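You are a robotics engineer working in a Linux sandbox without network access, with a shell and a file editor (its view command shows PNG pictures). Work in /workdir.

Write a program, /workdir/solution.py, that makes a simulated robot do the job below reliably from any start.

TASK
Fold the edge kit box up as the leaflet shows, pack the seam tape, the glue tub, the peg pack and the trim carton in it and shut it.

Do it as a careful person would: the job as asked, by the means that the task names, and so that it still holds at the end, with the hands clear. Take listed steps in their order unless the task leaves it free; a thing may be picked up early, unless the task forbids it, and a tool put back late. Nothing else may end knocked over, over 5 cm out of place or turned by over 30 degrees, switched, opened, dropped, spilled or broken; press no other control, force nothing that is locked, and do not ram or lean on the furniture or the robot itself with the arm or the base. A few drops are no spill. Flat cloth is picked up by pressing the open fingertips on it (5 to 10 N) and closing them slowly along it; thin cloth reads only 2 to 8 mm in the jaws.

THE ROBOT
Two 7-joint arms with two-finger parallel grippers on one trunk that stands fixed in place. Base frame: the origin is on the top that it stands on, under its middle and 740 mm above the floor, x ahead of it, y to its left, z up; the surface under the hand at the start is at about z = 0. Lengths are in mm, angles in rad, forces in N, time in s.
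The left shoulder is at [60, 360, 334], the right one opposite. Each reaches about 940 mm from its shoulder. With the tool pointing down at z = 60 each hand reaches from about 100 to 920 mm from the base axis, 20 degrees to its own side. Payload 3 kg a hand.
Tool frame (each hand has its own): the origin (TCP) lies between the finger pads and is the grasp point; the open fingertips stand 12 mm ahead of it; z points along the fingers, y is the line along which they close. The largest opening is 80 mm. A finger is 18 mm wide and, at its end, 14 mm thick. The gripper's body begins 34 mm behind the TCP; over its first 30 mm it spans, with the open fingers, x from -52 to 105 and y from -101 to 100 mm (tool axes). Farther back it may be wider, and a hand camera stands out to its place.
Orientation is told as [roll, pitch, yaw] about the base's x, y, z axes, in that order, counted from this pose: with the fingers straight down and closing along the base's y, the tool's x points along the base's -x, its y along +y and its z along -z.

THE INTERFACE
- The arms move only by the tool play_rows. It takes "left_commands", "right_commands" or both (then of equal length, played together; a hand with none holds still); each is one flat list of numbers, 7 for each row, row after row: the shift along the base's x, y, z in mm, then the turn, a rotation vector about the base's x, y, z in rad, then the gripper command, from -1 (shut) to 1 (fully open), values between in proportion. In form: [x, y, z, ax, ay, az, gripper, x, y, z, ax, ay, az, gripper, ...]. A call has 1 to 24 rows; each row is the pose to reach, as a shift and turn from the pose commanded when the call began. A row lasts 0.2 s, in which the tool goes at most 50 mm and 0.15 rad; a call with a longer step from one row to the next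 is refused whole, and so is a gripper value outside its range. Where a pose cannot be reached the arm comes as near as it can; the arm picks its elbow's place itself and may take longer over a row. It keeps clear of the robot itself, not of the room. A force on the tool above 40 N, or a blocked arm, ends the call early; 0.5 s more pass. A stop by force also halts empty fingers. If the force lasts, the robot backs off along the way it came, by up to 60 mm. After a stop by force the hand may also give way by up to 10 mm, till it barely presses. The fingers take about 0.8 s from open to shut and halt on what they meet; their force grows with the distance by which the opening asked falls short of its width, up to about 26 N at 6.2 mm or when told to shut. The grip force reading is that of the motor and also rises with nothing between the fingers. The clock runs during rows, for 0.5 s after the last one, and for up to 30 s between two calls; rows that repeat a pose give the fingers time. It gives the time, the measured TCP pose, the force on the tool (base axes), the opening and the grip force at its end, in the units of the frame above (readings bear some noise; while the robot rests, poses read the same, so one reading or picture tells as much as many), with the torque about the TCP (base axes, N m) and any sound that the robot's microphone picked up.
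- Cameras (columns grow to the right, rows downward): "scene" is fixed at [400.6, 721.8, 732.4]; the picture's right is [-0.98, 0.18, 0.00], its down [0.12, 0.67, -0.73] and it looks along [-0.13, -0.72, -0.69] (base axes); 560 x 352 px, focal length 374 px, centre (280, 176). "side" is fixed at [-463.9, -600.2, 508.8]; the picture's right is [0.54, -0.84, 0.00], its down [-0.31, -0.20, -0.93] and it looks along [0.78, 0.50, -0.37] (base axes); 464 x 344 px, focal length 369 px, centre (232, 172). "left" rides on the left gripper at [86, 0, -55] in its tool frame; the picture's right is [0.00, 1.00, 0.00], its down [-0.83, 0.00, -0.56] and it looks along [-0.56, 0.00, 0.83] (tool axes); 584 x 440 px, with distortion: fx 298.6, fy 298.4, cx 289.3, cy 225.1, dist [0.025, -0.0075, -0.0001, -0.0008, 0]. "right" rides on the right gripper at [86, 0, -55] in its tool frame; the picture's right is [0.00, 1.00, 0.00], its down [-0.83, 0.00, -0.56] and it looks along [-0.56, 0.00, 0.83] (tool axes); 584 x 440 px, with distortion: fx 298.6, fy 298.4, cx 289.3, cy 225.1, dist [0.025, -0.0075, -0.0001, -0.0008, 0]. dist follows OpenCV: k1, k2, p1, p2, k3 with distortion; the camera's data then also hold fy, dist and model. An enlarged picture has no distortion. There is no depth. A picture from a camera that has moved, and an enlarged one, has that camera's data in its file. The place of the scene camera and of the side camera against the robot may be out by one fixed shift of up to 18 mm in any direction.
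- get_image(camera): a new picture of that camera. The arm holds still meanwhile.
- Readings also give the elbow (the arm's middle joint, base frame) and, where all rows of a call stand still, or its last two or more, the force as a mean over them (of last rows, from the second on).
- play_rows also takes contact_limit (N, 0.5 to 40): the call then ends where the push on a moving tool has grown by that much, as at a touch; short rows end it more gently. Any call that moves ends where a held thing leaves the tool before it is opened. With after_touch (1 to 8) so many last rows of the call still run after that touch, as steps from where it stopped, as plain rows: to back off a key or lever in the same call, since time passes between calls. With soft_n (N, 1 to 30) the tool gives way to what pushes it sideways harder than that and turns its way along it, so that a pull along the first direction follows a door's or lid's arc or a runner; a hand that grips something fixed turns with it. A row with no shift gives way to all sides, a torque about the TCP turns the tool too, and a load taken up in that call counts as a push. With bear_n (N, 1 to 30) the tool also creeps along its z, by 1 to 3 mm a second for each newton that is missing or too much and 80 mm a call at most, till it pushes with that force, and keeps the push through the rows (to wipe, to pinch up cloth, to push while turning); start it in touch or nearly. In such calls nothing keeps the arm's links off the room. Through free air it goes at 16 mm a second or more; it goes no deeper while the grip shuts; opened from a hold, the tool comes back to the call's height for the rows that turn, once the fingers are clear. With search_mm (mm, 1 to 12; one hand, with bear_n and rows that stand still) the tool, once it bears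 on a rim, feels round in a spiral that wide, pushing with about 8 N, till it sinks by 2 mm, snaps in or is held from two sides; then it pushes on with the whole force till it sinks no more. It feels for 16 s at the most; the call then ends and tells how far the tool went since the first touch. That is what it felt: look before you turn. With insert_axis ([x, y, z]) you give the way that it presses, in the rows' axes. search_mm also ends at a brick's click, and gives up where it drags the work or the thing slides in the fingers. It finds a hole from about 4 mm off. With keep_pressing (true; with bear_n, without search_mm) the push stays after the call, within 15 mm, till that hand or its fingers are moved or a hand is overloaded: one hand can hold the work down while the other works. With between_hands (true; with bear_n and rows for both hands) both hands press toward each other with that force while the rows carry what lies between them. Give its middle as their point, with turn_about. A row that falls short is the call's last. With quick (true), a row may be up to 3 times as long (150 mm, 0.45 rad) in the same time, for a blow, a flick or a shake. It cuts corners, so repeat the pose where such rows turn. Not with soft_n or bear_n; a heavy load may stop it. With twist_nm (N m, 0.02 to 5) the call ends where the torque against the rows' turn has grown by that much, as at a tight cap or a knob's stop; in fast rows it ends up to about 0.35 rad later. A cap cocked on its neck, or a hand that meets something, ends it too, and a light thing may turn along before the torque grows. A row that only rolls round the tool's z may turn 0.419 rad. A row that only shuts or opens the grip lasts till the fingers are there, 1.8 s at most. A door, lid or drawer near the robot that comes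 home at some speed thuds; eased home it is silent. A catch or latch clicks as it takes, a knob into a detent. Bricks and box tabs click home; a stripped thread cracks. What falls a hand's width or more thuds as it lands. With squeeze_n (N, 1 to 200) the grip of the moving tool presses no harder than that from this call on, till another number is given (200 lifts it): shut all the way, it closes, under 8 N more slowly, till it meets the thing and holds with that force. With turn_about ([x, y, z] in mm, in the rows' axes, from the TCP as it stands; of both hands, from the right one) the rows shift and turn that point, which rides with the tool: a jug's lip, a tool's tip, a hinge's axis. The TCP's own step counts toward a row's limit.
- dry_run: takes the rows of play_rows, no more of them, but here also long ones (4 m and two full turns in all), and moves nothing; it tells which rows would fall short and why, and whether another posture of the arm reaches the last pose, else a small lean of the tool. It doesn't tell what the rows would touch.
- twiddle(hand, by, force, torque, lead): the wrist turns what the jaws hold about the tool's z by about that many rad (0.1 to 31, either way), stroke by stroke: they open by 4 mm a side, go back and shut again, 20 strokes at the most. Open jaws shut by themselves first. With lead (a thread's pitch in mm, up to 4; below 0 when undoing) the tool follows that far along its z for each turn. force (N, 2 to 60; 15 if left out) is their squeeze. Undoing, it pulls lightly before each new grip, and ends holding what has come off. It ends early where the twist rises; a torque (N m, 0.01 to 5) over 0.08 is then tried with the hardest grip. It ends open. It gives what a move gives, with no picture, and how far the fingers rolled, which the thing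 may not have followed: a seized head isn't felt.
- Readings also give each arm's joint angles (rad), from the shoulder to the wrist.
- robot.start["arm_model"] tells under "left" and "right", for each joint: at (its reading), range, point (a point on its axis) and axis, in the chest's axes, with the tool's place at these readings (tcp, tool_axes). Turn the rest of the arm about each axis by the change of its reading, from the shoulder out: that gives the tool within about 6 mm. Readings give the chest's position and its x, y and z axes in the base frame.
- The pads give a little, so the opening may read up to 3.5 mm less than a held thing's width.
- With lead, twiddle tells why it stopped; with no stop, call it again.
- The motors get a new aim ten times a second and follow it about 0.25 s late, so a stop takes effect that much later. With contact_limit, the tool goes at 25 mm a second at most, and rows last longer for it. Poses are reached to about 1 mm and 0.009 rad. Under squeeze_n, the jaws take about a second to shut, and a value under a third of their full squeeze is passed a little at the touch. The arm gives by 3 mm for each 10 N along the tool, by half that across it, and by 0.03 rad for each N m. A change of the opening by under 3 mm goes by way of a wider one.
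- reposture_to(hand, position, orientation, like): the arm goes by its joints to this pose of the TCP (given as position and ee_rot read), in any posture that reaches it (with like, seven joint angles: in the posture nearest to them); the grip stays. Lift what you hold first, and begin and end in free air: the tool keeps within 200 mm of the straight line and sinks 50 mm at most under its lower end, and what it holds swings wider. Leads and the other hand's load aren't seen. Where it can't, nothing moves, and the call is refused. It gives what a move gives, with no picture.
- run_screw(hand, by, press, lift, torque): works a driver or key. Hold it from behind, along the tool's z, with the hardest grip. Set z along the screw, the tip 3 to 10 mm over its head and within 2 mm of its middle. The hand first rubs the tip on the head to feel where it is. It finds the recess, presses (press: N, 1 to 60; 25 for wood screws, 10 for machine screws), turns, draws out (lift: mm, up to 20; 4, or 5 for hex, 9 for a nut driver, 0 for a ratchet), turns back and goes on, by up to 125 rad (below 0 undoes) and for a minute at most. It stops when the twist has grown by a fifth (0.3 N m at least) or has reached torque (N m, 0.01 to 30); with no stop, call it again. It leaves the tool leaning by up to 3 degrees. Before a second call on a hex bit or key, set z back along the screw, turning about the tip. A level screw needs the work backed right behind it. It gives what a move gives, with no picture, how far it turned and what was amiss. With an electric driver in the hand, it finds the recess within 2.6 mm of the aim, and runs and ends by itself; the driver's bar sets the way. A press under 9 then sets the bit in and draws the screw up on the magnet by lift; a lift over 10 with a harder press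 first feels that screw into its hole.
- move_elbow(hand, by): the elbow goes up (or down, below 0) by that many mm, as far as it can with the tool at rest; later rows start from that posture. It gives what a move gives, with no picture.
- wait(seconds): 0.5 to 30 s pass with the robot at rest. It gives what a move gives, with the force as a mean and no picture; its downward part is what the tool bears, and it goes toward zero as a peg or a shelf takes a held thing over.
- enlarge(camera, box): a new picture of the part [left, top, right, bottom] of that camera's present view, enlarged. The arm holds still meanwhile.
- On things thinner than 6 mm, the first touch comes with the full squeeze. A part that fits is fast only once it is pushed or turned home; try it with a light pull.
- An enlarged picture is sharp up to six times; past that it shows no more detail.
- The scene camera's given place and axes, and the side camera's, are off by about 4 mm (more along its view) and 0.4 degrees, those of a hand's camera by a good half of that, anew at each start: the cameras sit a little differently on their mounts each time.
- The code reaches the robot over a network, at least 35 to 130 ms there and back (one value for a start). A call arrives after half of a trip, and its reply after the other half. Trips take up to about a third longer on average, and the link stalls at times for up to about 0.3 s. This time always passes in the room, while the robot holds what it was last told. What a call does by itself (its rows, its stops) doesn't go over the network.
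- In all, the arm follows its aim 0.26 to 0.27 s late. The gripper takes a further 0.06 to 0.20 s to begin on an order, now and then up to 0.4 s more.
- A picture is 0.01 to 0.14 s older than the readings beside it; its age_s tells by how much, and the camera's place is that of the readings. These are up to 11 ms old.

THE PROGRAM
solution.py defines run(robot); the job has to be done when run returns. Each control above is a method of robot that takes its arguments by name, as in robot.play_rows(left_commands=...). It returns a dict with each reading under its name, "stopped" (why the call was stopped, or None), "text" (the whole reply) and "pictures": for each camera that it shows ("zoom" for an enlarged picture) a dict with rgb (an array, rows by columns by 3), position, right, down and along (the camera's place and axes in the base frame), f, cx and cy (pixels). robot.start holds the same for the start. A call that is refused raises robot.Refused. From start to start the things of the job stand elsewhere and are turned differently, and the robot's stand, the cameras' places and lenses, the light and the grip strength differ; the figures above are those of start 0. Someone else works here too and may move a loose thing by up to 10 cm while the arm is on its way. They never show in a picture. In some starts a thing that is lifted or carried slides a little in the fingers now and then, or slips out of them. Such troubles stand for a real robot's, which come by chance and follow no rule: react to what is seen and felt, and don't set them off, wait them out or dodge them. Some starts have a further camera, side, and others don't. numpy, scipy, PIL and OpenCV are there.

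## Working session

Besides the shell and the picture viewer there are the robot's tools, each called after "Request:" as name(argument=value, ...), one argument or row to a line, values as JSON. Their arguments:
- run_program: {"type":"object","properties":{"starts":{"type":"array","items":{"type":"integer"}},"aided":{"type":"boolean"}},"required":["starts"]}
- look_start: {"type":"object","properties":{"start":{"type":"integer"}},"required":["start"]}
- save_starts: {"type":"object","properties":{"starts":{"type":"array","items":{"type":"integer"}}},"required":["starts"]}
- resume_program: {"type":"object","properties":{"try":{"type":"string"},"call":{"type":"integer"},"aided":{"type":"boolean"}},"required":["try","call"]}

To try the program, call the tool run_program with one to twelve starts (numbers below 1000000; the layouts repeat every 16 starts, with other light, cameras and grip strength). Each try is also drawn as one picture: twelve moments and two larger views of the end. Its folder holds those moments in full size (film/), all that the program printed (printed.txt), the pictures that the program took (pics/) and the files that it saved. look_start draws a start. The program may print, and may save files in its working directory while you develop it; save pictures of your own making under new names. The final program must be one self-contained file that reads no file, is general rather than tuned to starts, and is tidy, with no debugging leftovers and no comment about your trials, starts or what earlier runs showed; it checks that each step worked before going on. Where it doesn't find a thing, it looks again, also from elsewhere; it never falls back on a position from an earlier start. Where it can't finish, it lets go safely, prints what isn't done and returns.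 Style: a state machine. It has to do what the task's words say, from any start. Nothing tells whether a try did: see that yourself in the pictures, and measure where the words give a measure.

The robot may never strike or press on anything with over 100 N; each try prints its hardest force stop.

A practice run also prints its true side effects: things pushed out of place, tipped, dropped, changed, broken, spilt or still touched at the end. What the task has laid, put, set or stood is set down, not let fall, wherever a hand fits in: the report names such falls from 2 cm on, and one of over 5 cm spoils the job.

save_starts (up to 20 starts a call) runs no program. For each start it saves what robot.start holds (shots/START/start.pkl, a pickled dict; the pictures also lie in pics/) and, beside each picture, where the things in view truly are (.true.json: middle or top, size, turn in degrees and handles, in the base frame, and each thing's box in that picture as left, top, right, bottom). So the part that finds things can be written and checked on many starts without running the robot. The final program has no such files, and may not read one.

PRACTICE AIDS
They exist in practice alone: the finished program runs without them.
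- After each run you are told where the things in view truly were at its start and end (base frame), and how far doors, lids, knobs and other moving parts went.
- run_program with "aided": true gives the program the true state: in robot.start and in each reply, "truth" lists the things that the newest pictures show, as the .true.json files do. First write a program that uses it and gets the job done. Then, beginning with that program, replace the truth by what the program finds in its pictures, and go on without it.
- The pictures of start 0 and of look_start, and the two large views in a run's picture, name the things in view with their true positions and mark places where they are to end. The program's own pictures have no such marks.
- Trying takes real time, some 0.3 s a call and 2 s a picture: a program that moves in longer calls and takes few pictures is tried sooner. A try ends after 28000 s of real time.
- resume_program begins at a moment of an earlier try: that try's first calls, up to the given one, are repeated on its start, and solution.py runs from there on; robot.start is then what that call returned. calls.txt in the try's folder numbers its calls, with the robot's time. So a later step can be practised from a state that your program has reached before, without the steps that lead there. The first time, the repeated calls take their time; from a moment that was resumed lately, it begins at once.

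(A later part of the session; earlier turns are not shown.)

```bash
cd /workdir; cat > solution.py <<'EOF'
import numpy as np, math
from scipy.spatial.transform import Rotation as Rot
from PIL import Image
R0=np.diag([-1.,1.,-1.])
def rot_of(rpy): return Rot.from_euler('xyz',rpy).as_matrix()@R0
class B:
    def __init__(s,robot):
        s.r=robot; s.last=robot.start
        s.p={h:np.array(robot.start[h+'_position'],float) for h in('left','right')}
        s.R={h:rot_of(robot.start[h+'_ee_rot']) for h in('left','right')}
        s.g={'left':1.,'right':1.}
    def move(s,h,p,rpy,g=None):
        p=np.array(p,float); R=rot_of(rpy)
        if g is not None: s.g[h]=g
        d=p-s.p[h]; w=Rot.from_matrix(R@s.R[h].T).as_rotvec()
        n=max(1,int(max(np.linalg.norm(d)/40,np.linalg.norm(w)/0.12))+1)
        rows=[]
        for i in range(1,n+1): rows+=list(d*i/n)+list(w*i/n)+[s.g[h]]
        s.last=s.r.play_rows(**{h+'_commands':[float(x) for x in rows]})
        s.p[h]=p; s.R[h]=R
        print(s.last['text'], list(s.last.keys()), list(s.last['pictures'].keys()))
def run(robot):
    b=B(robot)
    b.move('left',[400,60,330],[0,0,0])
    b.move('left',[380,110,290],[0,-0.45,-0.15])
    r=robot.get_image(camera='left'); print(r['text'])
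    for i,box in enumerate([[0,0,292,220],[292,0,584,220],[0,200,292,420],[292,200,584,420],[146,100,438,320]]):
        r=robot.enlarge(camera='left',box=box); print(r['text'], {k:(v.shape if k=='rgb' else v) for k,v in r['pictures']['zoom'].items()})
    b.move('left',[300,150,350],[0,0.45,0.0])
    r=robot.get_image(camera='left'); print(r['text'])
    r=robot.enlarge(camera='scene',box=[220,140,420,320]); print(r['text'])
EOF
```

```text
(no output)
```

Request:
run_program(
  starts=[0],
  aided=true,
)

```text
start 0: the program ran to its end; ended at 6 s after 11 calls; force stops 0; side effects: none; picture: runs/002_start0/film.png
truly, at the start (base frame, mm): edge kit box middle [216.0, 85.0, 2.0], turned 27.0 degrees; seam tape middle [191.0, -189.0, 10.0], turned -6.0 degrees; edge kit box inside top [215.0, 87.0, 3.0], turned 27.0 degrees; glue tub middle [266.0, -281.0, 12.0], turned -82.0 degrees; peg pack middle [83.0, -235.0, 11.0], turned 92.0 degrees; trim carton middle [406.0, -227.0, 10.0], turned 148.0 degrees; box leaflet middle [580.0, 83.0, 133.0], turned -99.0 degrees; fabric bolt middle [464.0, -480.0, 20.0], turned -89.0 degrees; edge kit box right front ear middle [363.0, 40.0, 2.0], turned to -0.0 degrees (shut 90.0, open 0.0); edge kit box inner wall middle [289.0, -59.0, 2.0], turned to 0.0 degrees (shut 90.0, open 0.0); edge kit box wall top middle [276.0, -34.0, 2.0], turned to -0.0 degrees (shut 90.0, open 0.0); edge kit box right side middle [315.0, 135.0, 2.0], turned to 0.0 degrees (shut 90.0, open 0.0); edge kit box front wall middle [264.0, -10.0, 2.0], turned to -0.0 degrees (shut 90.0, open 0.0)
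truly, at the end (base frame, mm): edge kit box middle [216.0, 85.0, 2.0], turned 27.0 degrees; seam tape middle [191.0, -189.0, 10.0], turned -6.0 degrees; edge kit box inside top [215.0, 87.0, 3.0], turned 27.0 degrees; glue tub middle [266.0, -281.0, 12.0], turned -82.0 degrees; peg pack middle [83.0, -235.0, 11.0], turned 92.0 degrees; trim carton middle [406.0, -227.0, 10.0], turned 148.0 degrees; fabric bolt middle [464.0, -480.0, 20.0], turned -89.0 degrees; edge kit box right side middle [315.0, 135.0, 2.0], turned to 0.0 degrees (shut 90.0, open 0.0); edge kit box right back ear middle [267.0, 230.0, 2.0], turned to 0.0 degrees (shut 90.0, open 0.0); edge kit box right front ear middle [363.0, 40.0, 2.0], turned to -0.0 degrees (shut 90.0, open 0.0); edge kit box back wall middle [167.0, 180.0, 2.0], turned to -0.0 degrees (shut 90.0, open 0.0); edge kit box front wall middle [264.0, -10.0, 2.0], turned to -0.0 degrees (shut 90.0, open 0.0); box leaflet middle [580.0, 83.0, 133.0], turned -99.0 degrees; edge kit box wall top middle [276.0, -34.0, 2.0], turned to -0.0 degrees (shut 90.0, open 0.0); edge kit box right lid wing middle [210.0, 318.0, 2.0], turned to 0.0 degrees (shut 90.0, open 0.0); edge kit box inner wall middle [289.0, -59.0, 2.0], turned to 0.0 degrees (shut 90.0, open 0.0)
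truly, parts that move: edge kit box right front ear turns from 90 (shut) to 0 (open) degrees: -0 at the start, -0 to -0 on the way, -0 at the end; edge kit box inner wall turns from 90 (shut) to 0 (open) degrees: 0 at the start, 0 to 0 on the way, 0 at the end; edge kit box wall top turns from 90 (shut) to 0 (open) degrees: -0 at the start, -0 to -0 on the way, -0 at the end; edge kit box right side turns from 90 (shut) to 0 (open) degrees: 0 at the start, 0 to 0 on the way, 0 at the end; edge kit box front wall turns from 90 (shut) to 0 (open) degrees: -0 at the start, -0 to -0 on the way, -0 at the end; edge kit box right back ear turns from 90 (shut) to 0 (open) degrees: 0 at the start, 0 to 0 on the way, 0 at the end; edge kit box back wall turns from 90 (shut) to 0 (open) degrees: -0 at the start, -0 to -0 on the way, -0 at the end; edge kit box left front ear turns from 90 (shut) to 0 (open) degrees: -0 at the start, -0 to -0 on the way, -0 at the end
1277, -0.4984]), 'f': 607.4, 'cx': 577.8, 'cy': 452.8, 'age_s': 0.087, 'rgb': (443, 584, 3)}
2.03 times; it has an f, cx and cy of its own {'position': array([279.3, 124.9, 302.2]), 'right': array([ 0.1462,  0.9893, -0.002 ]), 'down': array([ 0.4936, -0.0713,  0.8668]), 'along': array([ 0.8573, -0.1276, -0.4987]), 'f': 606.0, 'cx': -5.6, 'cy': 452.3, 'age_s': 0.074, 'rgb': (443, 584, 3)}
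2.03 times; it has an f, cx and cy of its own {'position': array([279.3, 124.8, 302.2]), 'right': array([ 0.1462,  0.9893, -0.0019]), 'down': array([ 0.4938, -0.0713,  0.8667]), 'along': array([ 0.8572, -0.1275, -0.4989]), 'f': 605.7, 'cx': 577.0, 'cy': 50.8, 'age_s': 0.081, 'rgb': (443, 584, 3)}
2.03 times; it has an f, cx and cy of its own {'position': array([279.3, 124.8, 302.2]), 'right': array([ 0.1461,  0.9893, -0.0019]), 'down': array([ 0.494 , -0.0714,  0.8666]), 'along': array([ 0.8571, -0.1275, -0.499 ]), 'f': 605.7, 'cx': -5.3, 'cy': 50.8, 'age_s': 0.065, 'rgb': (443, 584, 3)}
2.01 times; it has an f, cx and cy of its own {'position': array([279.3, 124.8, 302.2]), 'right': array([ 0.1461,  0.9893, -0.0018]), 'down': array([ 0.494 , -0.0714,  0.8665]), 'along': array([ 0.8571, -0.1275, -0.4991]), 'f': 600.5, 'cx': 286.3, 'cy': 251.3, 'age_s': 0.072, 'rgb': (443, 584, 3)}
clock: 6.1
left_position: [300.0, 150.0, 350.6]
left_ee_rot: [0.002, 0.449, 0.0]
left_force: [0.4, -0.2, -0.8]
left_ft_torque: [0.0, 0.02, 0.01]
left_grip_width: 79.9
left_finger_force: 0.0
left_joint angles: [0.681, -0.489, -0.099, 2.478, 0.201, 1.527, 0.555]
left_elbow: [5.5, 415.7, 651.9]
right_position: [424.1, -520.3, 341.4]
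right_ee_rot: [0.0, 0.0, 0.0]
right_force: [-0.4, 0.5, -0.1]
right_ft_torque: [0.02, 0.0, -0.02]
right_grip_width: 80.0
right_finger_force: 0.1
right_joint angles: [-0.414, -0.468, 0.0, 2.52, 0.0, 1.089, -0.414]
right_elbow: [-3.6, -334.5, 653.9]
left joints allow a turn about the tool's z of: [5.411, -2.269]
chest position: [-0.0, 0.3, 334.1]
chest axes: [[1.0, 0.0, 0.0], [0.0, 1.0, 0.0], [0.0, 0.0, 1.0]] ['stopped', 'text', 'clock', 'left_position', 'left_ee_rot', 'left_force', 'left_ft_torque', 'left_grip_width', 'left_finger_force', 'left_joint angles', 'left_elbow', 'right_position', 'right_ee_rot', 'right_force', 'right_ft_torque', 'right_grip_width', 'right_finger_force', 'right_joint angles', 'right_elbow', "left joints allow a turn about the tool's z of", 'chest position', 'chest axes', 'truth', 'pictures'] []
taken
1.96 times; it has an f, cx and cy of its own
```

```bash
cd /workdir; ls -R runs/002_start0; cat runs/002_start0/calls.txt; python3 -c "
from PIL import Image
import glob
f=sorted(glob.glob('runs/002_start0/pics/*zoom*.png'))
print(f)
W=Image.new('RGB',(584*2,443*2))
for i in range(4):
    W.paste(Image.open(f[i]),((i%2)*584,(i//2)*443))
W.rotate(180).save('tmp/leaf.png')
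"
```

```text
runs/002_start0:
calls.txt
film
film.png
pics
printed.txt
solution.py

runs/002_start0/film:
00_0s.png
01_0s.png
02_0s.png
03_6s.png
04_6s.png
05_6s.png
06_6s.png
07_6s.png
08_6s.png
09_6s.png
10_6s.png
11_6s.png

runs/002_start0/pics:
000_left.json
000_left.png
000_right.json
000_right.png
000_scene.json
000_scene.png
000_side.json
000_side.png
003_left.json
003_left.png
004_zoom.json
004_zoom.png
005_zoom.json
005_zoom.png
006_zoom.json
006_zoom.png
007_zoom.json
007_zoom.png
008_zoom.json
008_zoom.png
011_left.json
011_left.png
012_zoom.json
012_zoom.png
1 1.6 s play_rows
2 3.1 s play_rows
3 3.2 s get_image
4 3.3 s enlarge
5 3.4 s enlarge
6 3.6 s enlarge
7 3.7 s enlarge
8 3.9 s enlarge
9 6.1 s play_rows
10 6.2 s get_image
11 6.4 s enlarge
['runs/002_start0/pics/004_zoom.png', 'runs/002_start0/pics/005_zoom.png', 'runs/002_start0/pics/006_zoom.png', 'runs/002_start0/pics/007_zoom.png', 'runs/002_start0/pics/008_zoom.png', 'runs/002_start0/pics/012_zoom.png']
```

View /workdir/tmp/leaf.png

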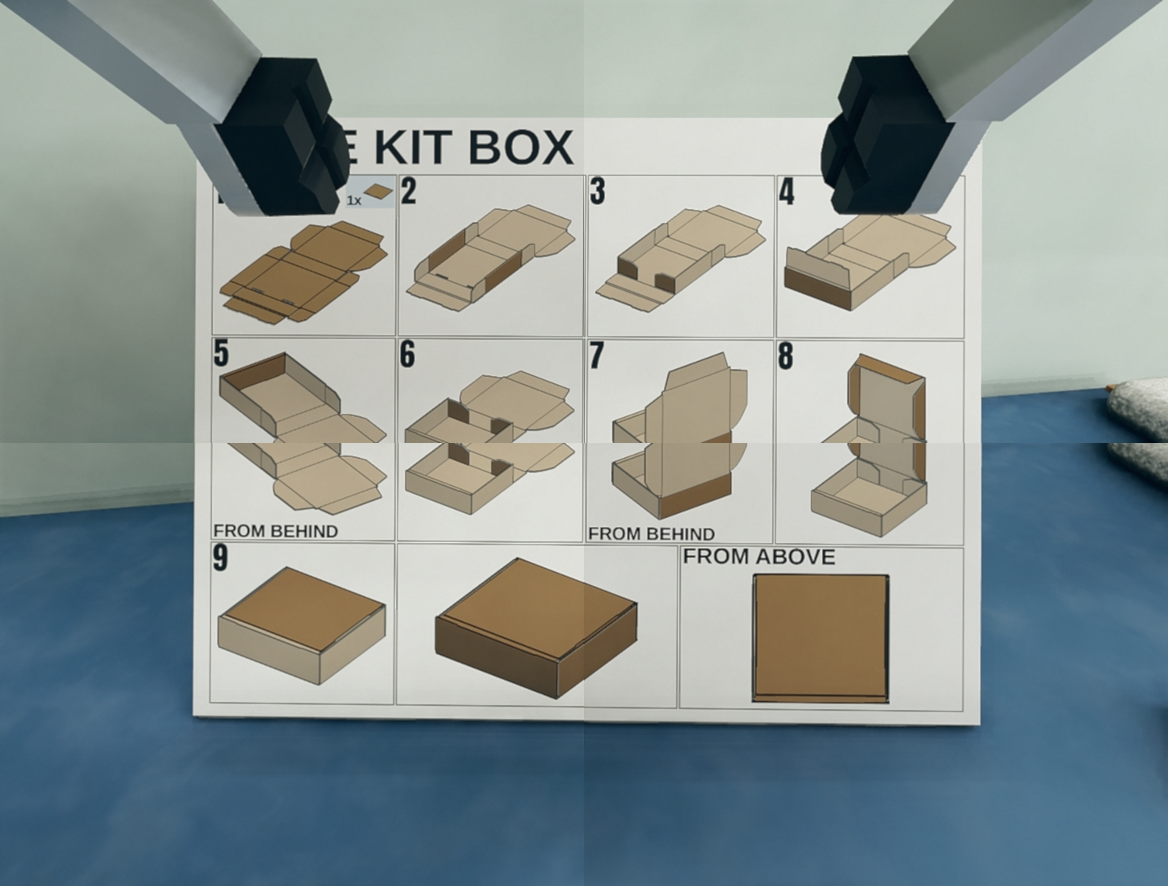

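View /workdir/runs/002_start0/film.png

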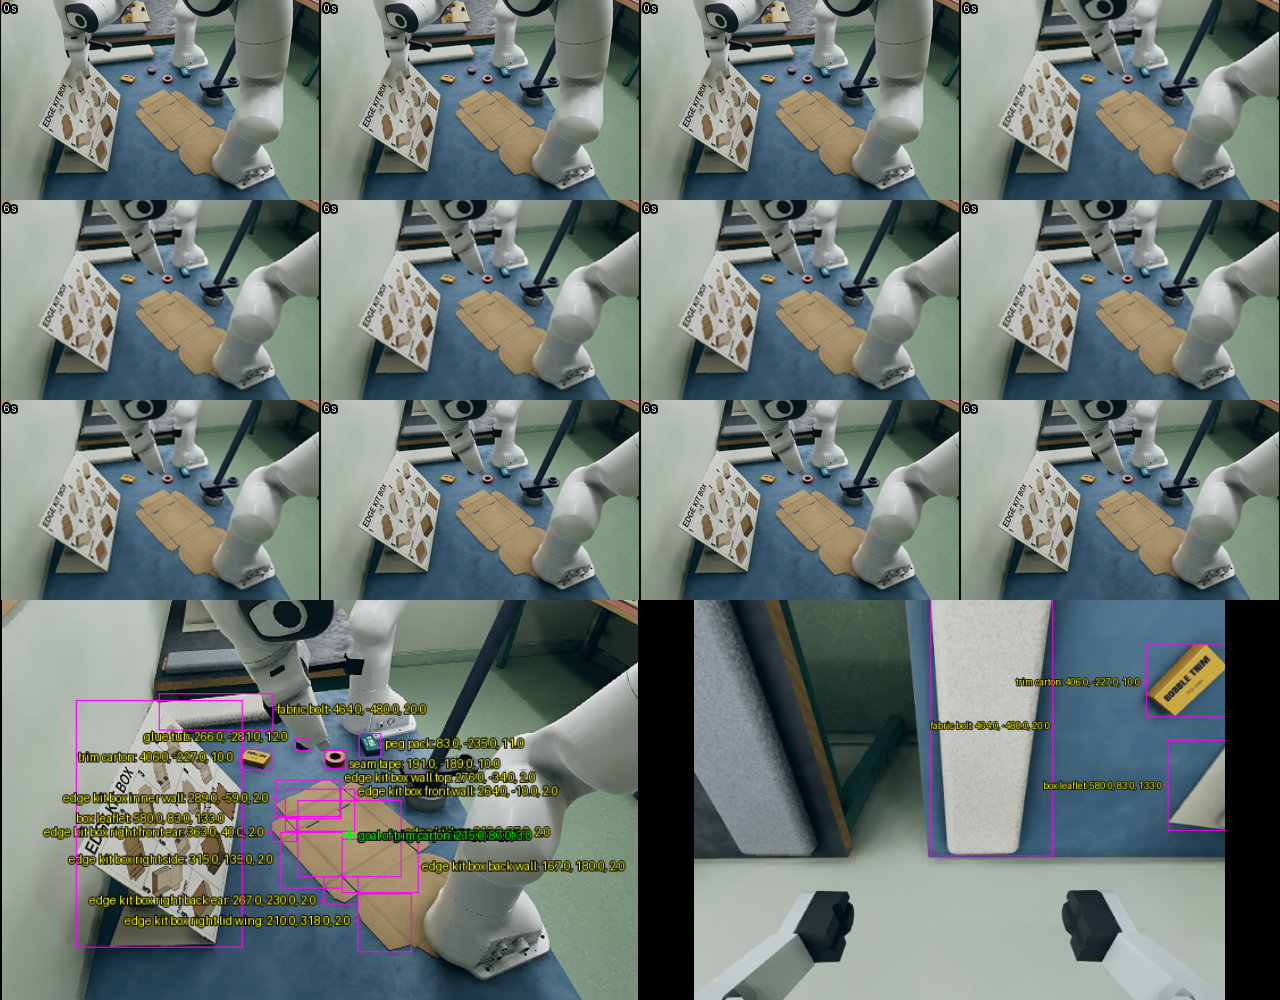

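```bash
cd /workdir; python3 - <<'EOF'
s=open('solution.py').read()
s=s[:s.index('def run(robot)')]
s=s.replace("print(s.last['text'], list(s.last.keys()), list(s.last['pictures'].keys()))","")
s+='''
def zoom_at(robot,pic,P,half,cam='left'):
    d=np.array(P)-pic['position']; z=d@pic['along']
    u=pic['cx']+pic['f']*(d@pic['right'])/z; v=pic['cy']+pic['f']*(d@pic['down'])/z
    return robot.enlarge(camera=cam,box=[int(u-half*4/3),int(v-half),int(u+half*4/3),int(v+half)])
def run(robot):
    b=B(robot)
    b.move('left',[400,60,330],[0,0,0])
    b.move('left',[400,110,320],[0,-0.45,-0.15])
    b.move('left',[400,110,290],[0,-0.45,-0.15])
    r=robot.get_image(camera='left')
    for y in (60,135,215):
        for x in (90,190,290,390):
            robot.enlarge(camera='left',box=[x,y,x+116,y+87])
    b.move('left',[300,150,250],[0,0.0,0.0])
    b.move('left',[300,150,220],[0,0.597,0.0])
    r=robot.get_image(camera='left')
    for box in [[0,0,292,220],[292,0,584,220],[0,200,292,420],[292,200,584,420],[146,100,438,320]]:
        r=robot.enlarge(camera='left',box=box)
    import json
    json.dump(r['truth'],open('truth.json','w'))
    b.move('left',[260,330,220],[0,0.597,0.0])
    r=robot.get_image(camera='left')
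    json.dump(r['truth'],open('truth2.json','w'))
    for box in [[0,0,292,220],[292,0,584,220],[0,200,292,420],[292,200,584,420],[146,100,438,320]]:
        r=robot.enlarge(camera='left',box=box)
'''
open('solution.py','w').write(s)
EOF
```

```text
(no output)
```

Request:
run_program(
  starts=[13],
  aided=true,
)

```text
start 13: the program ran to its end; ended at 10 s after 31 calls; force stops 0; side effects: none; picture: runs/003_start13/film.png
truly, at the start (base frame, mm): edge kit box middle [248.0, 110.0, 2.0], turned -3.0 degrees; seam tape middle [357.0, -331.0, 10.0], turned -104.0 degrees; edge kit box inside top [248.0, 111.0, 3.0], turned -3.0 degrees; glue tub middle [120.0, -241.0, 12.0], turned 35.0 degrees; peg pack middle [468.0, -205.0, 11.0], turned 139.0 degrees; trim carton middle [295.0, -225.0, 10.0], turned -98.0 degrees; fabric bolt middle [464.0, -480.0, 20.0], turned -89.0 degrees; box leaflet middle [577.0, 152.0, 133.0], turned -91.0 degrees; edge kit box right front ear middle [353.0, -4.0, 2.0], turned to -0.0 degrees (shut 90.0, open 0.0); edge kit box right side middle [359.0, 104.0, 2.0], turned to 0.0 degrees (shut 90.0, open 0.0)
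truly, at the end (base frame, mm): edge kit box middle [248.0, 110.0, 2.0], turned -3.0 degrees; seam tape middle [357.0, -331.0, 10.0], turned -104.0 degrees; edge kit box inside top [248.0, 111.0, 3.0], turned -3.0 degrees; glue tub middle [120.0, -241.0, 12.0], turned 35.0 degrees; peg pack middle [468.0, -205.0, 11.0], turned 139.0 degrees; trim carton middle [295.0, -225.0, 10.0], turned -98.0 degrees; edge kit box lid middle [259.0, 317.0, 2.0], turned to 0.0 degrees (shut 90.0, open 0.0); edge kit box lid flap middle [264.0, 413.0, 2.0], turned to 0.0 degrees (shut 90.0, open 0.0); edge kit box right lid wing middle [360.0, 314.0, 2.0], turned to 0.0 degrees (shut 90.0, open 0.0); edge kit box left lid wing middle [159.0, 325.0, 2.0], turned to 0.0 degrees (shut 90.0, open 0.0); edge kit box back wall middle [254.0, 216.0, 2.0], turned to -0.0 degrees (shut 90.0, open 0.0); edge kit box right back ear middle [364.0, 209.0, 2.0], turned to 0.0 degrees (shut 90.0, open 0.0); edge kit box left back ear middle [143.0, 221.0, 2.0], turned to 0.0 degrees (shut 90.0, open 0.0); fabric bolt middle [464.0, -480.0, 20.0], turned -89.0 degrees; edge kit box right side middle [359.0, 104.0, 2.0], turned to 0.0 degrees (shut 90.0, open 0.0); edge kit box left side middle [137.0, 116.0, 2.0], turned to 0.0 degrees (shut 90.0, open 0.0)
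truly, parts that move: edge kit box right front ear turns from 90 (shut) to 0 (open) degrees: -0 at the start, -0 to -0 on the way, -0 at the end; edge kit box right side turns from 90 (shut) to 0 (open) degrees: 0 at the start, 0 to 0 on the way, 0 at the end; edge kit box right back ear turns from 90 (shut) to 0 (open) degrees: 0 at the start, 0 to 0 on the way, 0 at the end; edge kit box front wall turns from 90 (shut) to 0 (open) degrees: -0 at the start, -0 to -0 on the way, -0 at the end; edge kit box wall top turns from 90 (shut) to 0 (open) degrees: -0 at the start, -0 to -0 on the way, -0 at the end; edge kit box inner wall turns from 90 (shut) to 0 (open) degrees: 0 at the start, 0 to 0 on the way, 0 at the end; edge kit box back wall turns from 90 (shut) to 0 (open) degrees: -0 at the start, -0 to -0 on the way, -0 at the end; edge kit box right lid wing turns from 90 (shut) to 0 (open) degrees: 0 at the start, 0 to 0 on the way, 0 at the end
```

```bash
cd /workdir; ls runs/003_start13 runs/003_start13/pics | grep -v json | tr '\n' ' '; python3 -c "
from PIL import Image
import glob
f=sorted(glob.glob('runs/003_start13/pics/*zoom*.png'))
W=Image.new('RGB',(400*4,300*3))
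for i in range(12):
    W.paste(Image.open(f[i]).resize((400,300)),((i%4)*400,(i//4)*300))
W.rotate(180).save('tmp/leaf.png')
"
cat > lib_img.py <<'EOF'
import json, numpy as np, cv2, glob
from PIL import Image
def load(path):
    c=json.load(open(path[:-4]+'.json'))
    for k in('position','right','down','along'): c[k]=np.array(c[k],float)
    c['rgb']=np.array(Image.open(path).convert('RGB'))
    return c
def project(c,P):
    d=np.asarray(P,float)-c['position']
    z=d@c['along']; x=d@c['right']/z; y=d@c['down']/z
    if 'dist' in c and c['dist'] is not None:
        k1,k2,p1,p2,k3=c['dist']; r2=x*x+y*y; g=1+k1*r2+k2*r2*r2+k3*r2**3
        x,y=x*g+2*p1*x*y+p2*(r2+2*x*x), y*g+p1*(r2+2*y*y)+2*p2*x*y
    return np.stack([c['cx']+c['f']*x,c['cy']+c.get('fy',c['f'])*y],-1),z
def ortho(c,o,yaw,xr,yr,res,z=3.):
    """top view, box frame: columns = +x, rows = -y"""
    xs=np.arange(xr[0],xr[1],res); ys=np.arange(yr[1],yr[0],-res)
    X,Y=np.meshgrid(xs,ys); cs,sn=np.cos(yaw),np.sin(yaw)
    P=np.stack([o[0]+cs*X-sn*Y,o[1]+sn*X+cs*Y,np.full_like(X,z)],-1)
    uv,zz=project(c,P); uv=uv.astype(np.float32)-0.5
    im=cv2.remap(c['rgb'],uv[...,0],uv[...,1],cv2.INTER_CUBIC,borderValue=0)
    h,w=c['rgb'].shape[:2]
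    ok=(uv[...,0]>=1)&(uv[...,0]<w-2)&(uv[...,1]>=1)&(uv[...,1]<h-2)&(zz>0)
    return im,ok
EOF
python3 - <<'EOF'
import sys; sys.path.insert(0,'/workdir')
from lib_img import *
f=sorted(glob.glob('/workdir/runs/003_start13/pics/*zoom*.png'))
W=None
for p in f[17:22][::-1]+f[12:17]:
    c=load(p); im,ok=ortho(c,(248,110),np.radians(-3),(-160,160),(-220,350),0.4)
    if W is None: W=np.zeros_like(im)
    good=ok&(im.astype(int).sum(2)>150)
    W[good]=im[good]
for x in range(-150,151,50):
    cv2.line(W,(int((x+160)/0.4),0),(int((x+160)/0.4),15),(255,0,0)); cv2.putText(W,str(x),(int((x+160)/0.4),28),0,0.4,(255,255,0))
for y in range(-200,350,50):
    cv2.line(W,(0,int((350-y)/0.4)),(15,int((350-y)/0.4)),(255,0,0)); cv2.putText(W,str(y),(16,int((350-y)/0.4)),0,0.4,(255,255,0))
Image.fromarray(W).save('/workdir/tmp/ortho.png')
EOF
find . -name 'truth*.json'
```

```text
runs/003_start13: calls.txt film film.png pics printed.txt solution.py  runs/003_start13/pics: 000_left.png 000_right.png 000_scene.png 000_side.png 004_left.png 005_zoom.png 006_zoom.png 007_zoom.png 008_zoom.png 009_zoom.png 010_zoom.png 011_zoom.png 012_zoom.png 013_zoom.png 014_zoom.png 015_zoom.png 016_zoom.png 020_left.png 021_zoom.png 022_zoom.png 023_zoom.png 024_zoom.png 025_zoom.png 027_left.png 028_zoom.png 029_zoom.png 030_zoom.png 031_zoom.png 032_zoom.png ./runs/003_start13/truth2.json
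./runs/003_start13/truth.json
```

View /workdir/tmp/leaf.png

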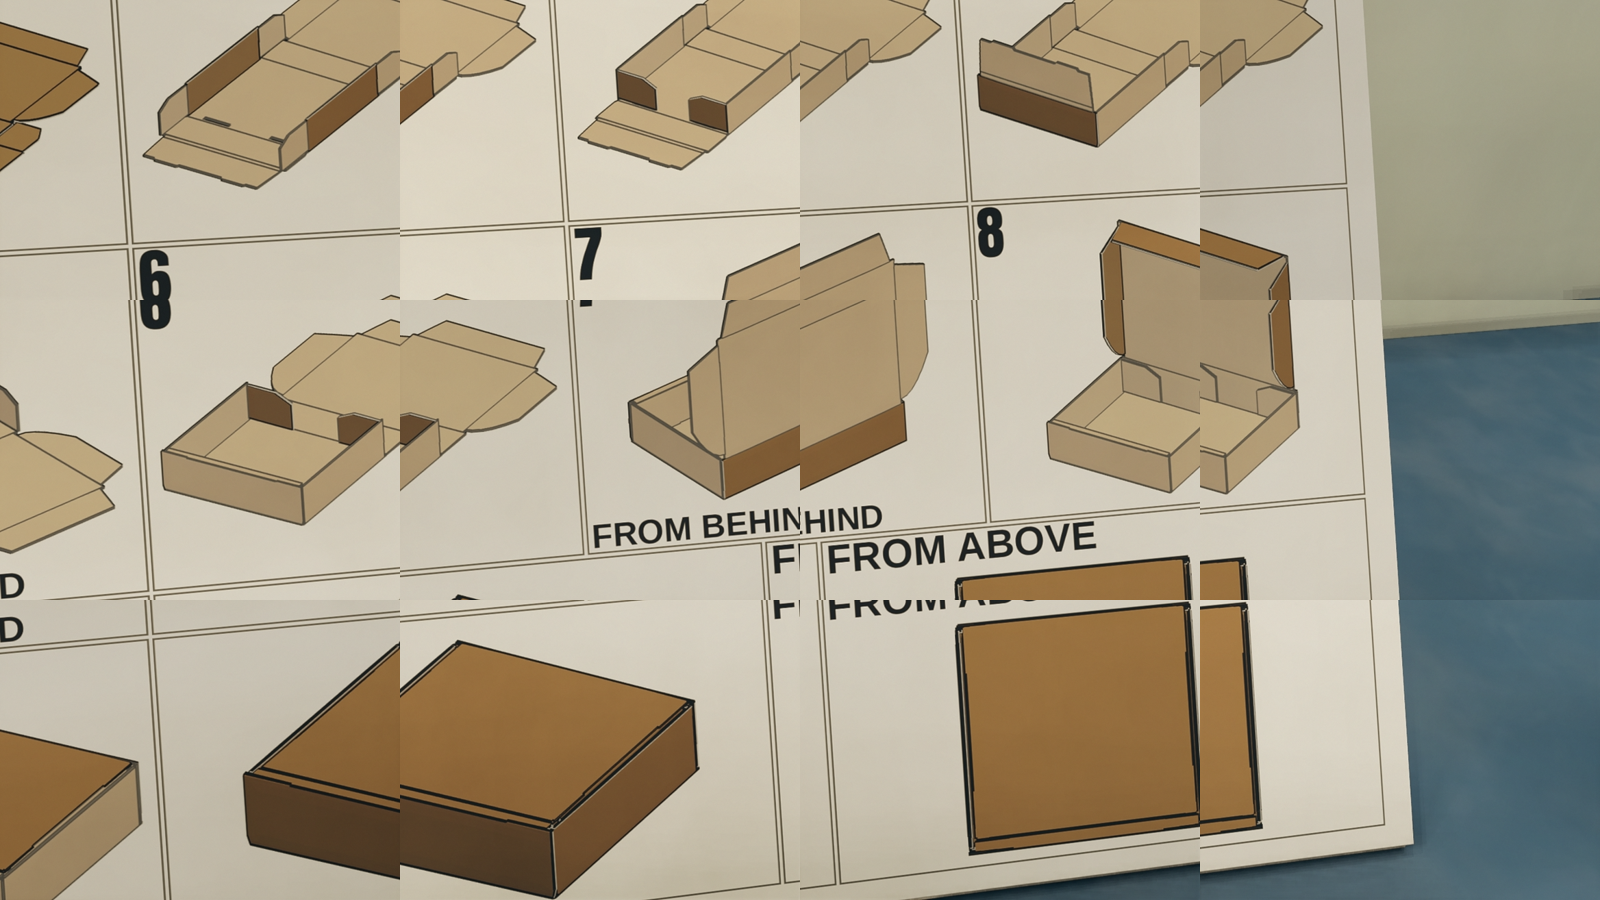

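View /workdir/tmp/ortho.png

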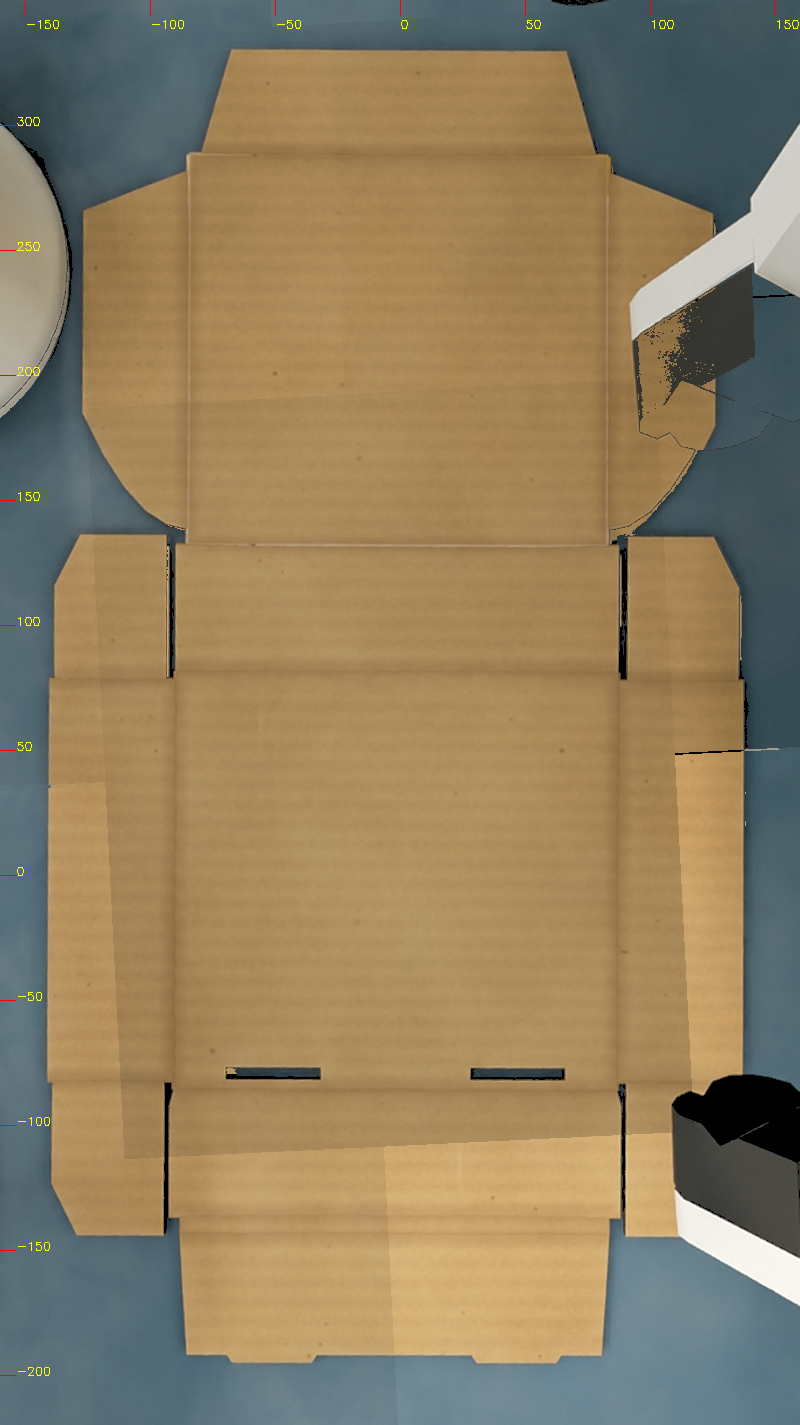

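```bash
cd /workdir
cat > base.py <<'EOF'
import numpy as np, math, json, time
from scipy.spatial.transform import Rotation as Rot
np.set_printoptions(precision=1,suppress=True,linewidth=200)
R0=np.diag([-1.,1.,-1.])
HANDS=('left','right')
def rot_of(rpy): return Rot.from_euler('xyz',rpy).as_matrix()@R0
def rv(v): return Rot.from_rotvec(v).as_matrix()
def Rz(a): return rv([0,0,a])
def Ry(a): return rv([0,a,0])
def Rx(a): return rv([a,0,0])
D=math.radians
class B:
    def __init__(s,robot):
        s.r=robot; s.last=robot.start; s.p={}; s.R={}; s.g={}
        for h in HANDS:
            s.sync(h); s.g[h]=min(1,max(-1,robot.start[h+'_grip_width']/40-1))
            if s.g[h]<-0.9: s.g[h]=-1
    def sync(s,h):
        s.p[h]=np.array(s.last[h+'_position'],float); s.R[h]=rot_of(s.last[h+'_ee_rot'])
    def pos(s,h): return np.array(s.last[h+'_position'],float)
    def force(s,h): return np.array(s.last[h+'_force'],float)
    def dense(s,h,wps,step,ang):
        out=[]; p,R=s.p[h],s.R[h]; g=s.g[h]
        for w in wps:
            q,Q=np.array(w[0],float),w[1]
            if len(w)>2: g=w[2]
            d=q-p; a=Rot.from_matrix(Q@R.T).as_rotvec()
            n=max(1,int(math.ceil(max(np.linalg.norm(d)/step,np.linalg.norm(a)/ang)-1e-6)))
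            out+=[(p+d*i/n,rv(a*i/n)@R,g) for i in range(1,n+1)]
            p,R=q,Q
        return out
    def rows(s,h,ws):
        return [float(x) for p,R,g in ws for x in list(p-s.p[h])+list(Rot.from_matrix(R@s.R[h].T).as_rotvec())+[g]]
    def play(s,step=40,ang=0.13,left=None,right=None,**kw):
        P={h:s.dense(h,w,step,ang) for h,w in(('left',left),('right',right)) if w is not None}
        n=max(len(v) for v in P.values())
        for h in P: P[h]+=[P[h][-1]]*(n-len(P[h]))
        for i in range(0,n,20):
            s.last=s.r.play_rows(**{h+'_commands':s.rows(h,P[h][i:i+20]) for h in P},**kw)
            for h in P: s.p[h],s.R[h],s.g[h]=P[h][i:i+20][-1]
            if s.last['stopped'] or 'bear_n' in kw:
                for h in P: s.sync(h)
            t=s.last['text']; extra=[l for l in t.split('\n') if not l.startswith(('left_','right_','clock','chest','left joints','right joints'))]
            if extra: print('   NOTE',s.last['stopped'],extra)
            if s.last['stopped']: break
        return s.last
    def move(s,h,p,R=None,g=None,**kw):
        return s.play(**{h:[(p,s.R[h] if R is None else R,s.g[h] if g is None else g)]},**kw)
EOF
cat > mk.sh <<'EOF'
#!/bin/bash
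cat base.py "$1" > solution.py
EOF
chmod +x mk.sh
cat > e.py <<'EOF'
def zoom_at(robot,pic,P,half,cam='left'):
    d=np.array(P)-pic['position']; z=d@pic['along']
    u=pic['cx']+pic['f']*(d@pic['right'])/z; v=pic['cy']+pic['f']*(d@pic['down'])/z
    return robot.enlarge(camera=cam,box=[int(u-half*4/3),int(v-half),int(u+half*4/3),int(v+half)])
def run(robot):
    b=B(robot)
    b.move('left',[400,60,330],rot_of([0,0,0]))
    b.move('left',[330,200,300],rot_of([0,-0.5,-math.pi/2]))
    b.move('left',[330,200,260],rot_of([0,-0.974,-math.pi/2]))
    print(b.last['text'])
    for yaw in (0,math.pi/2):
        b.move('right',[330,-150,220],rot_of([0,0,yaw]))
        print(b.last['text'])
        r=robot.get_image(camera='left'); pic=r['pictures']['left']
        zoom_at(robot,pic,[330,-150,290],100)
        zoom_at(robot,pic,[330,-150,235],37)
    b.move('right',[330,-150,220],rot_of([0,0,yaw]),g=-1)
    robot.wait(seconds=1)
    zoom_at(robot,pic,[330,-150,235],37)
    print(b.last['text'])
EOF
./mk.sh e.py
```

```text
(no output)
```

Request:
run_program(
  starts=[13],
  aided=true,
)

```text
start 13: the program ran to its end; ended at 15 s after 14 calls; force stops 0; side effects: none; picture: runs/004_start13/film.png
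truly, at the start (base frame, mm): edge kit box middle [248.0, 110.0, 2.0], turned -3.0 degrees; seam tape middle [357.0, -331.0, 10.0], turned -104.0 degrees; edge kit box inside top [248.0, 111.0, 3.0], turned -3.0 degrees; glue tub middle [120.0, -241.0, 12.0], turned 35.0 degrees; peg pack middle [468.0, -205.0, 11.0], turned 139.0 degrees; trim carton middle [295.0, -225.0, 10.0], turned -98.0 degrees; fabric bolt middle [464.0, -480.0, 20.0], turned -89.0 degrees; box leaflet middle [577.0, 152.0, 133.0], turned -91.0 degrees; edge kit box right front ear middle [353.0, -4.0, 2.0], turned to -0.0 degrees (shut 90.0, open 0.0); edge kit box right side middle [359.0, 104.0, 2.0], turned to 0.0 degrees (shut 90.0, open 0.0)
truly, at the end (base frame, mm): edge kit box middle [248.0, 110.0, 2.0], turned -3.0 degrees; seam tape middle [357.0, -331.0, 10.0], turned -104.0 degrees; edge kit box inside top [248.0, 111.0, 3.0], turned -3.0 degrees; glue tub middle [120.0, -241.0, 12.0], turned 35.0 degrees; peg pack middle [468.0, -205.0, 11.0], turned 139.0 degrees; trim carton middle [295.0, -225.0, 10.0], turned -98.0 degrees; edge kit box inner wall middle [239.0, -52.0, 2.0], turned to 0.0 degrees (shut 90.0, open 0.0); edge kit box right back ear middle [364.0, 209.0, 2.0], turned to 0.0 degrees (shut 90.0, open 0.0); edge kit box right front ear middle [353.0, -4.0, 2.0], turned to -0.0 degrees (shut 90.0, open 0.0); edge kit box wall top middle [241.0, -24.0, 2.0], turned to -0.0 degrees (shut 90.0, open 0.0); edge kit box back wall middle [254.0, 216.0, 2.0], turned to -0.0 degrees (shut 90.0, open 0.0); edge kit box right side middle [359.0, 104.0, 2.0], turned to 0.0 degrees (shut 90.0, open 0.0); edge kit box front wall middle [242.0, 4.0, 2.0], turned to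 -0.0 degrees (shut 90.0, open 0.0); edge kit box right lid wing middle [360.0, 314.0, 2.0], turned to 0.0 degrees (shut 90.0, open 0.0); edge kit box lid middle [259.0, 317.0, 2.0], turned to 0.0 degrees (shut 90.0, open 0.0); box leaflet middle [577.0, 152.0, 133.0], turned -91.0 degrees
truly, parts that move: edge kit box right front ear turns from 90 (shut) to 0 (open) degrees: -0 at the start, -0 to -0 on the way, -0 at the end; edge kit box right side turns from 90 (shut) to 0 (open) degrees: 0 at the start, 0 to 0 on the way, 0 at the end; edge kit box right back ear turns from 90 (shut) to 0 (open) degrees: 0 at the start, 0 to 0 on the way, 0 at the end; edge kit box front wall turns from 90 (shut) to 0 (open) degrees: -0 at the start, -0 to -0 on the way, -0 at the end; edge kit box wall top turns from 90 (shut) to 0 (open) degrees: -0 at the start, -0 to -0 on the way, -0 at the end; edge kit box inner wall turns from 90 (shut) to 0 (open) degrees: 0 at the start, 0 to 0 on the way, 0 at the end; edge kit box back wall turns from 90 (shut) to 0 (open) degrees: -0 at the start, -0 to -0 on the way, -0 at the end; edge kit box right lid wing turns from 90 (shut) to 0 (open) degrees: 0 at the start, 0 to 0 on the way, 0 at the end
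 allow a turn about the tool's z of: [1.396, -4.363]
chest position: [0.0, -0.4, 334.0]
chest axes: [[1.0, 0.0, 0.0], [0.0, 1.0, 0.0], [0.0, 0.0, 1.0]]
clock: 8.9
left_position: [330.2, 200.1, 259.9]
left_ee_rot: [0.004, -0.972, -1.574]
left_force: [-1.2, 0.0, 0.4]
left_ft_torque: [0.03, 0.0, -0.01]
left_grip_width: 80.4
left_finger_force: 0.0
left_joint angles: [0.349, -0.686, -0.253, 3.032, 1.07, 0.956, -2.166]
left_elbow: [-63.9, 427.6, 628.5]
right_position: [329.0, -150.0, 219.1]
right_ee_rot: [-0.004, 0.0, -0.002]
right_force: [0.3, 0.3, -0.5]
right_ft_torque: [0.0, 0.04, 0.03]
right_grip_width: 80.2
right_finger_force: 0.1
right_joint angles: [0.195, -0.517, 0.524, 2.848, 0.353, 0.784, 0.407]
right_elbow: [-39.5, -336.9, 645.3]
right joints allow a turn about the tool's z of: [2.094, -5.061]
chest position: [0.0, -0.4, 334.0]
chest axes: [[1.0, 0.0, 0.0], [0.0, 1.0, 0.0], [0.0, 0.0, 1.0]]
clock: 12.3
left_position: [330.2, 200.1, 259.9]
left_ee_rot: [0.004, -0.972, -1.574]
left_force: [-0.3, 1.0, -0.3]
left_ft_torque: [0.0, 0.0, 0.0]
left_grip_width: 80.4
left_finger_force: 0.0
left_joint angles: [0.349, -0.686, -0.253, 3.032, 1.07, 0.958, -2.166]
left_elbow: [-63.9, 427.6, 628.5]
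right_position: [329.8, -150.3, 219.9]
right_ee_rot: [0.0, 0.0, 1.571]
right_force: [0.5, -0.7, -0.3]
right_ft_torque: [0.02, 0.0, -0.02]
right_grip_width: 80.2
right_finger_force: 0.1
right_joint angles: [0.485, -0.468, 0.195, 2.857, 0.131, 0.749, -1.005]
right_elbow: [-12.1, -379.0, 656.3]
right joints allow a turn about the tool's z of: [3.665, -3.491]
chest position: [0.0, -0.4, 334.0]
chest axes: [[1.0, 0.0, 0.0], [0.0, 1.0, 0.0], [0.0, 0.0, 1.0]]
clock: 13.8
left_position: [330.2, 200.1, 259.9]
left_ee_rot: [0.004, -0.972, -1.574]
left_force: [0.0, -0.2, -0.1]
left_mean force: [0.01, -0.22, -0.06]
left_ft_torque: [-0.02, -0.04, -0.01]
left_grip_width: 80.4
left_finger_force: 0.0
left_joint angles: [0.349, -0.686, -0.253, 3.032, 1.07, 0.958, -2.166]
left_elbow: [-63.9, 427.6, 628.5]
right_position: [329.8, -150.3, 219.7]
right_ee_rot: [0.0, 0.0, 1.573]
right_force: [-0.5, 0.9, 0.3]
right_mean force: [0.07, 0.07, -0.06]
right_ft_torque: [0.04, -0.04, 0.0]
right_grip_width: 0.0
right_finger_force: 20.1
right_joint angles: [0.487, -0.468, 0.195, 2.859, 0.131, 0.749, -1.007]
right_elbow: [-12.1, -379.0, 656.3]
right joints allow a turn about the tool's z of: [3.665, -3.491]
chest position: [0.0, -0.4, 334.0]
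chest axes: [[1.0, 0.0, 0.0], [0.0, 1.0, 0.0], [0.0, 0.0, 1.0]]
```

```bash
cd /workdir; cat >> lib_img.py <<'EOF'
def plane_view(c,o,ex,ey,xr,yr,res,grid=10):
    xs=np.arange(xr[0],xr[1],res); ys=np.arange(yr[1],yr[0],-res)
    X,Y=np.meshgrid(xs,ys)
    P=np.array(o,float)+X[...,None]*np.array(ex,float)+Y[...,None]*np.array(ey,float)
    uv,zz=project(c,P); uv=uv.astype(np.float32)-0.5
    im=cv2.remap(c['rgb'],uv[...,0],uv[...,1],cv2.INTER_CUBIC,borderValue=0).copy()
    ov=im.copy()
    for x in range(int(np.ceil(xr[0]/grid))*grid,int(xr[1]),grid):
        u=int((x-xr[0])/res); cv2.line(ov,(u,0),(u,im.shape[0]),(255,0,0)); 
    for y in range(int(np.ceil(yr[0]/grid))*grid,int(yr[1]),grid):
        v=int((yr[1]-y)/res); cv2.line(ov,(0,v),(im.shape[1],v),(255,0,0))
    im=cv2.addWeighted(im,0.75,ov,0.25,0)
    for x in range(int(np.ceil(xr[0]/grid))*grid,int(xr[1]),grid): cv2.putText(im,str(x),(int((x-xr[0])/res)-8,10),0,0.33,(255,255,0))
    for y in range(int(np.ceil(yr[0]/grid))*grid,int(yr[1]),grid): cv2.putText(im,str(y),(0,int((yr[1]-y)/res)+3),0,0.33,(255,255,0))
    return im
EOF
python3 - <<'EOF'
from lib_img import *
f=sorted(glob.glob('/workdir/runs/004_start13/pics/*zoom*.png'))
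c=[load(p) for p in f]
o=(329.5,-150,219.5)
a=plane_view(c[0],o,(-1,0,0),(0,0,1),(-150,150),(-30,190),0.4,20)
b=plane_view(c[2],o,(-1,0,0),(0,0,1),(-150,150),(-30,190),0.4,20)
A=np.hstack([a,b])
d=[plane_view(c[1],(329,-110,219.1),(-1,0,0),(0,0,1),(-40,40),(-20,55),0.16,5),plane_view(c[3],o,(-1,0,0),(0,0,1),(-70,10),(-20,55),0.16,5),plane_view(c[4],o,(-1,0,0),(0,0,1),(-40,40),(-20,55),0.16,5)]
Bb=np.hstack(d)
Image.fromarray(np.vstack([A,Bb[:,:A.shape[1]]])).save('tmp/hand.png')
EOF
```

```text
(no output)
```

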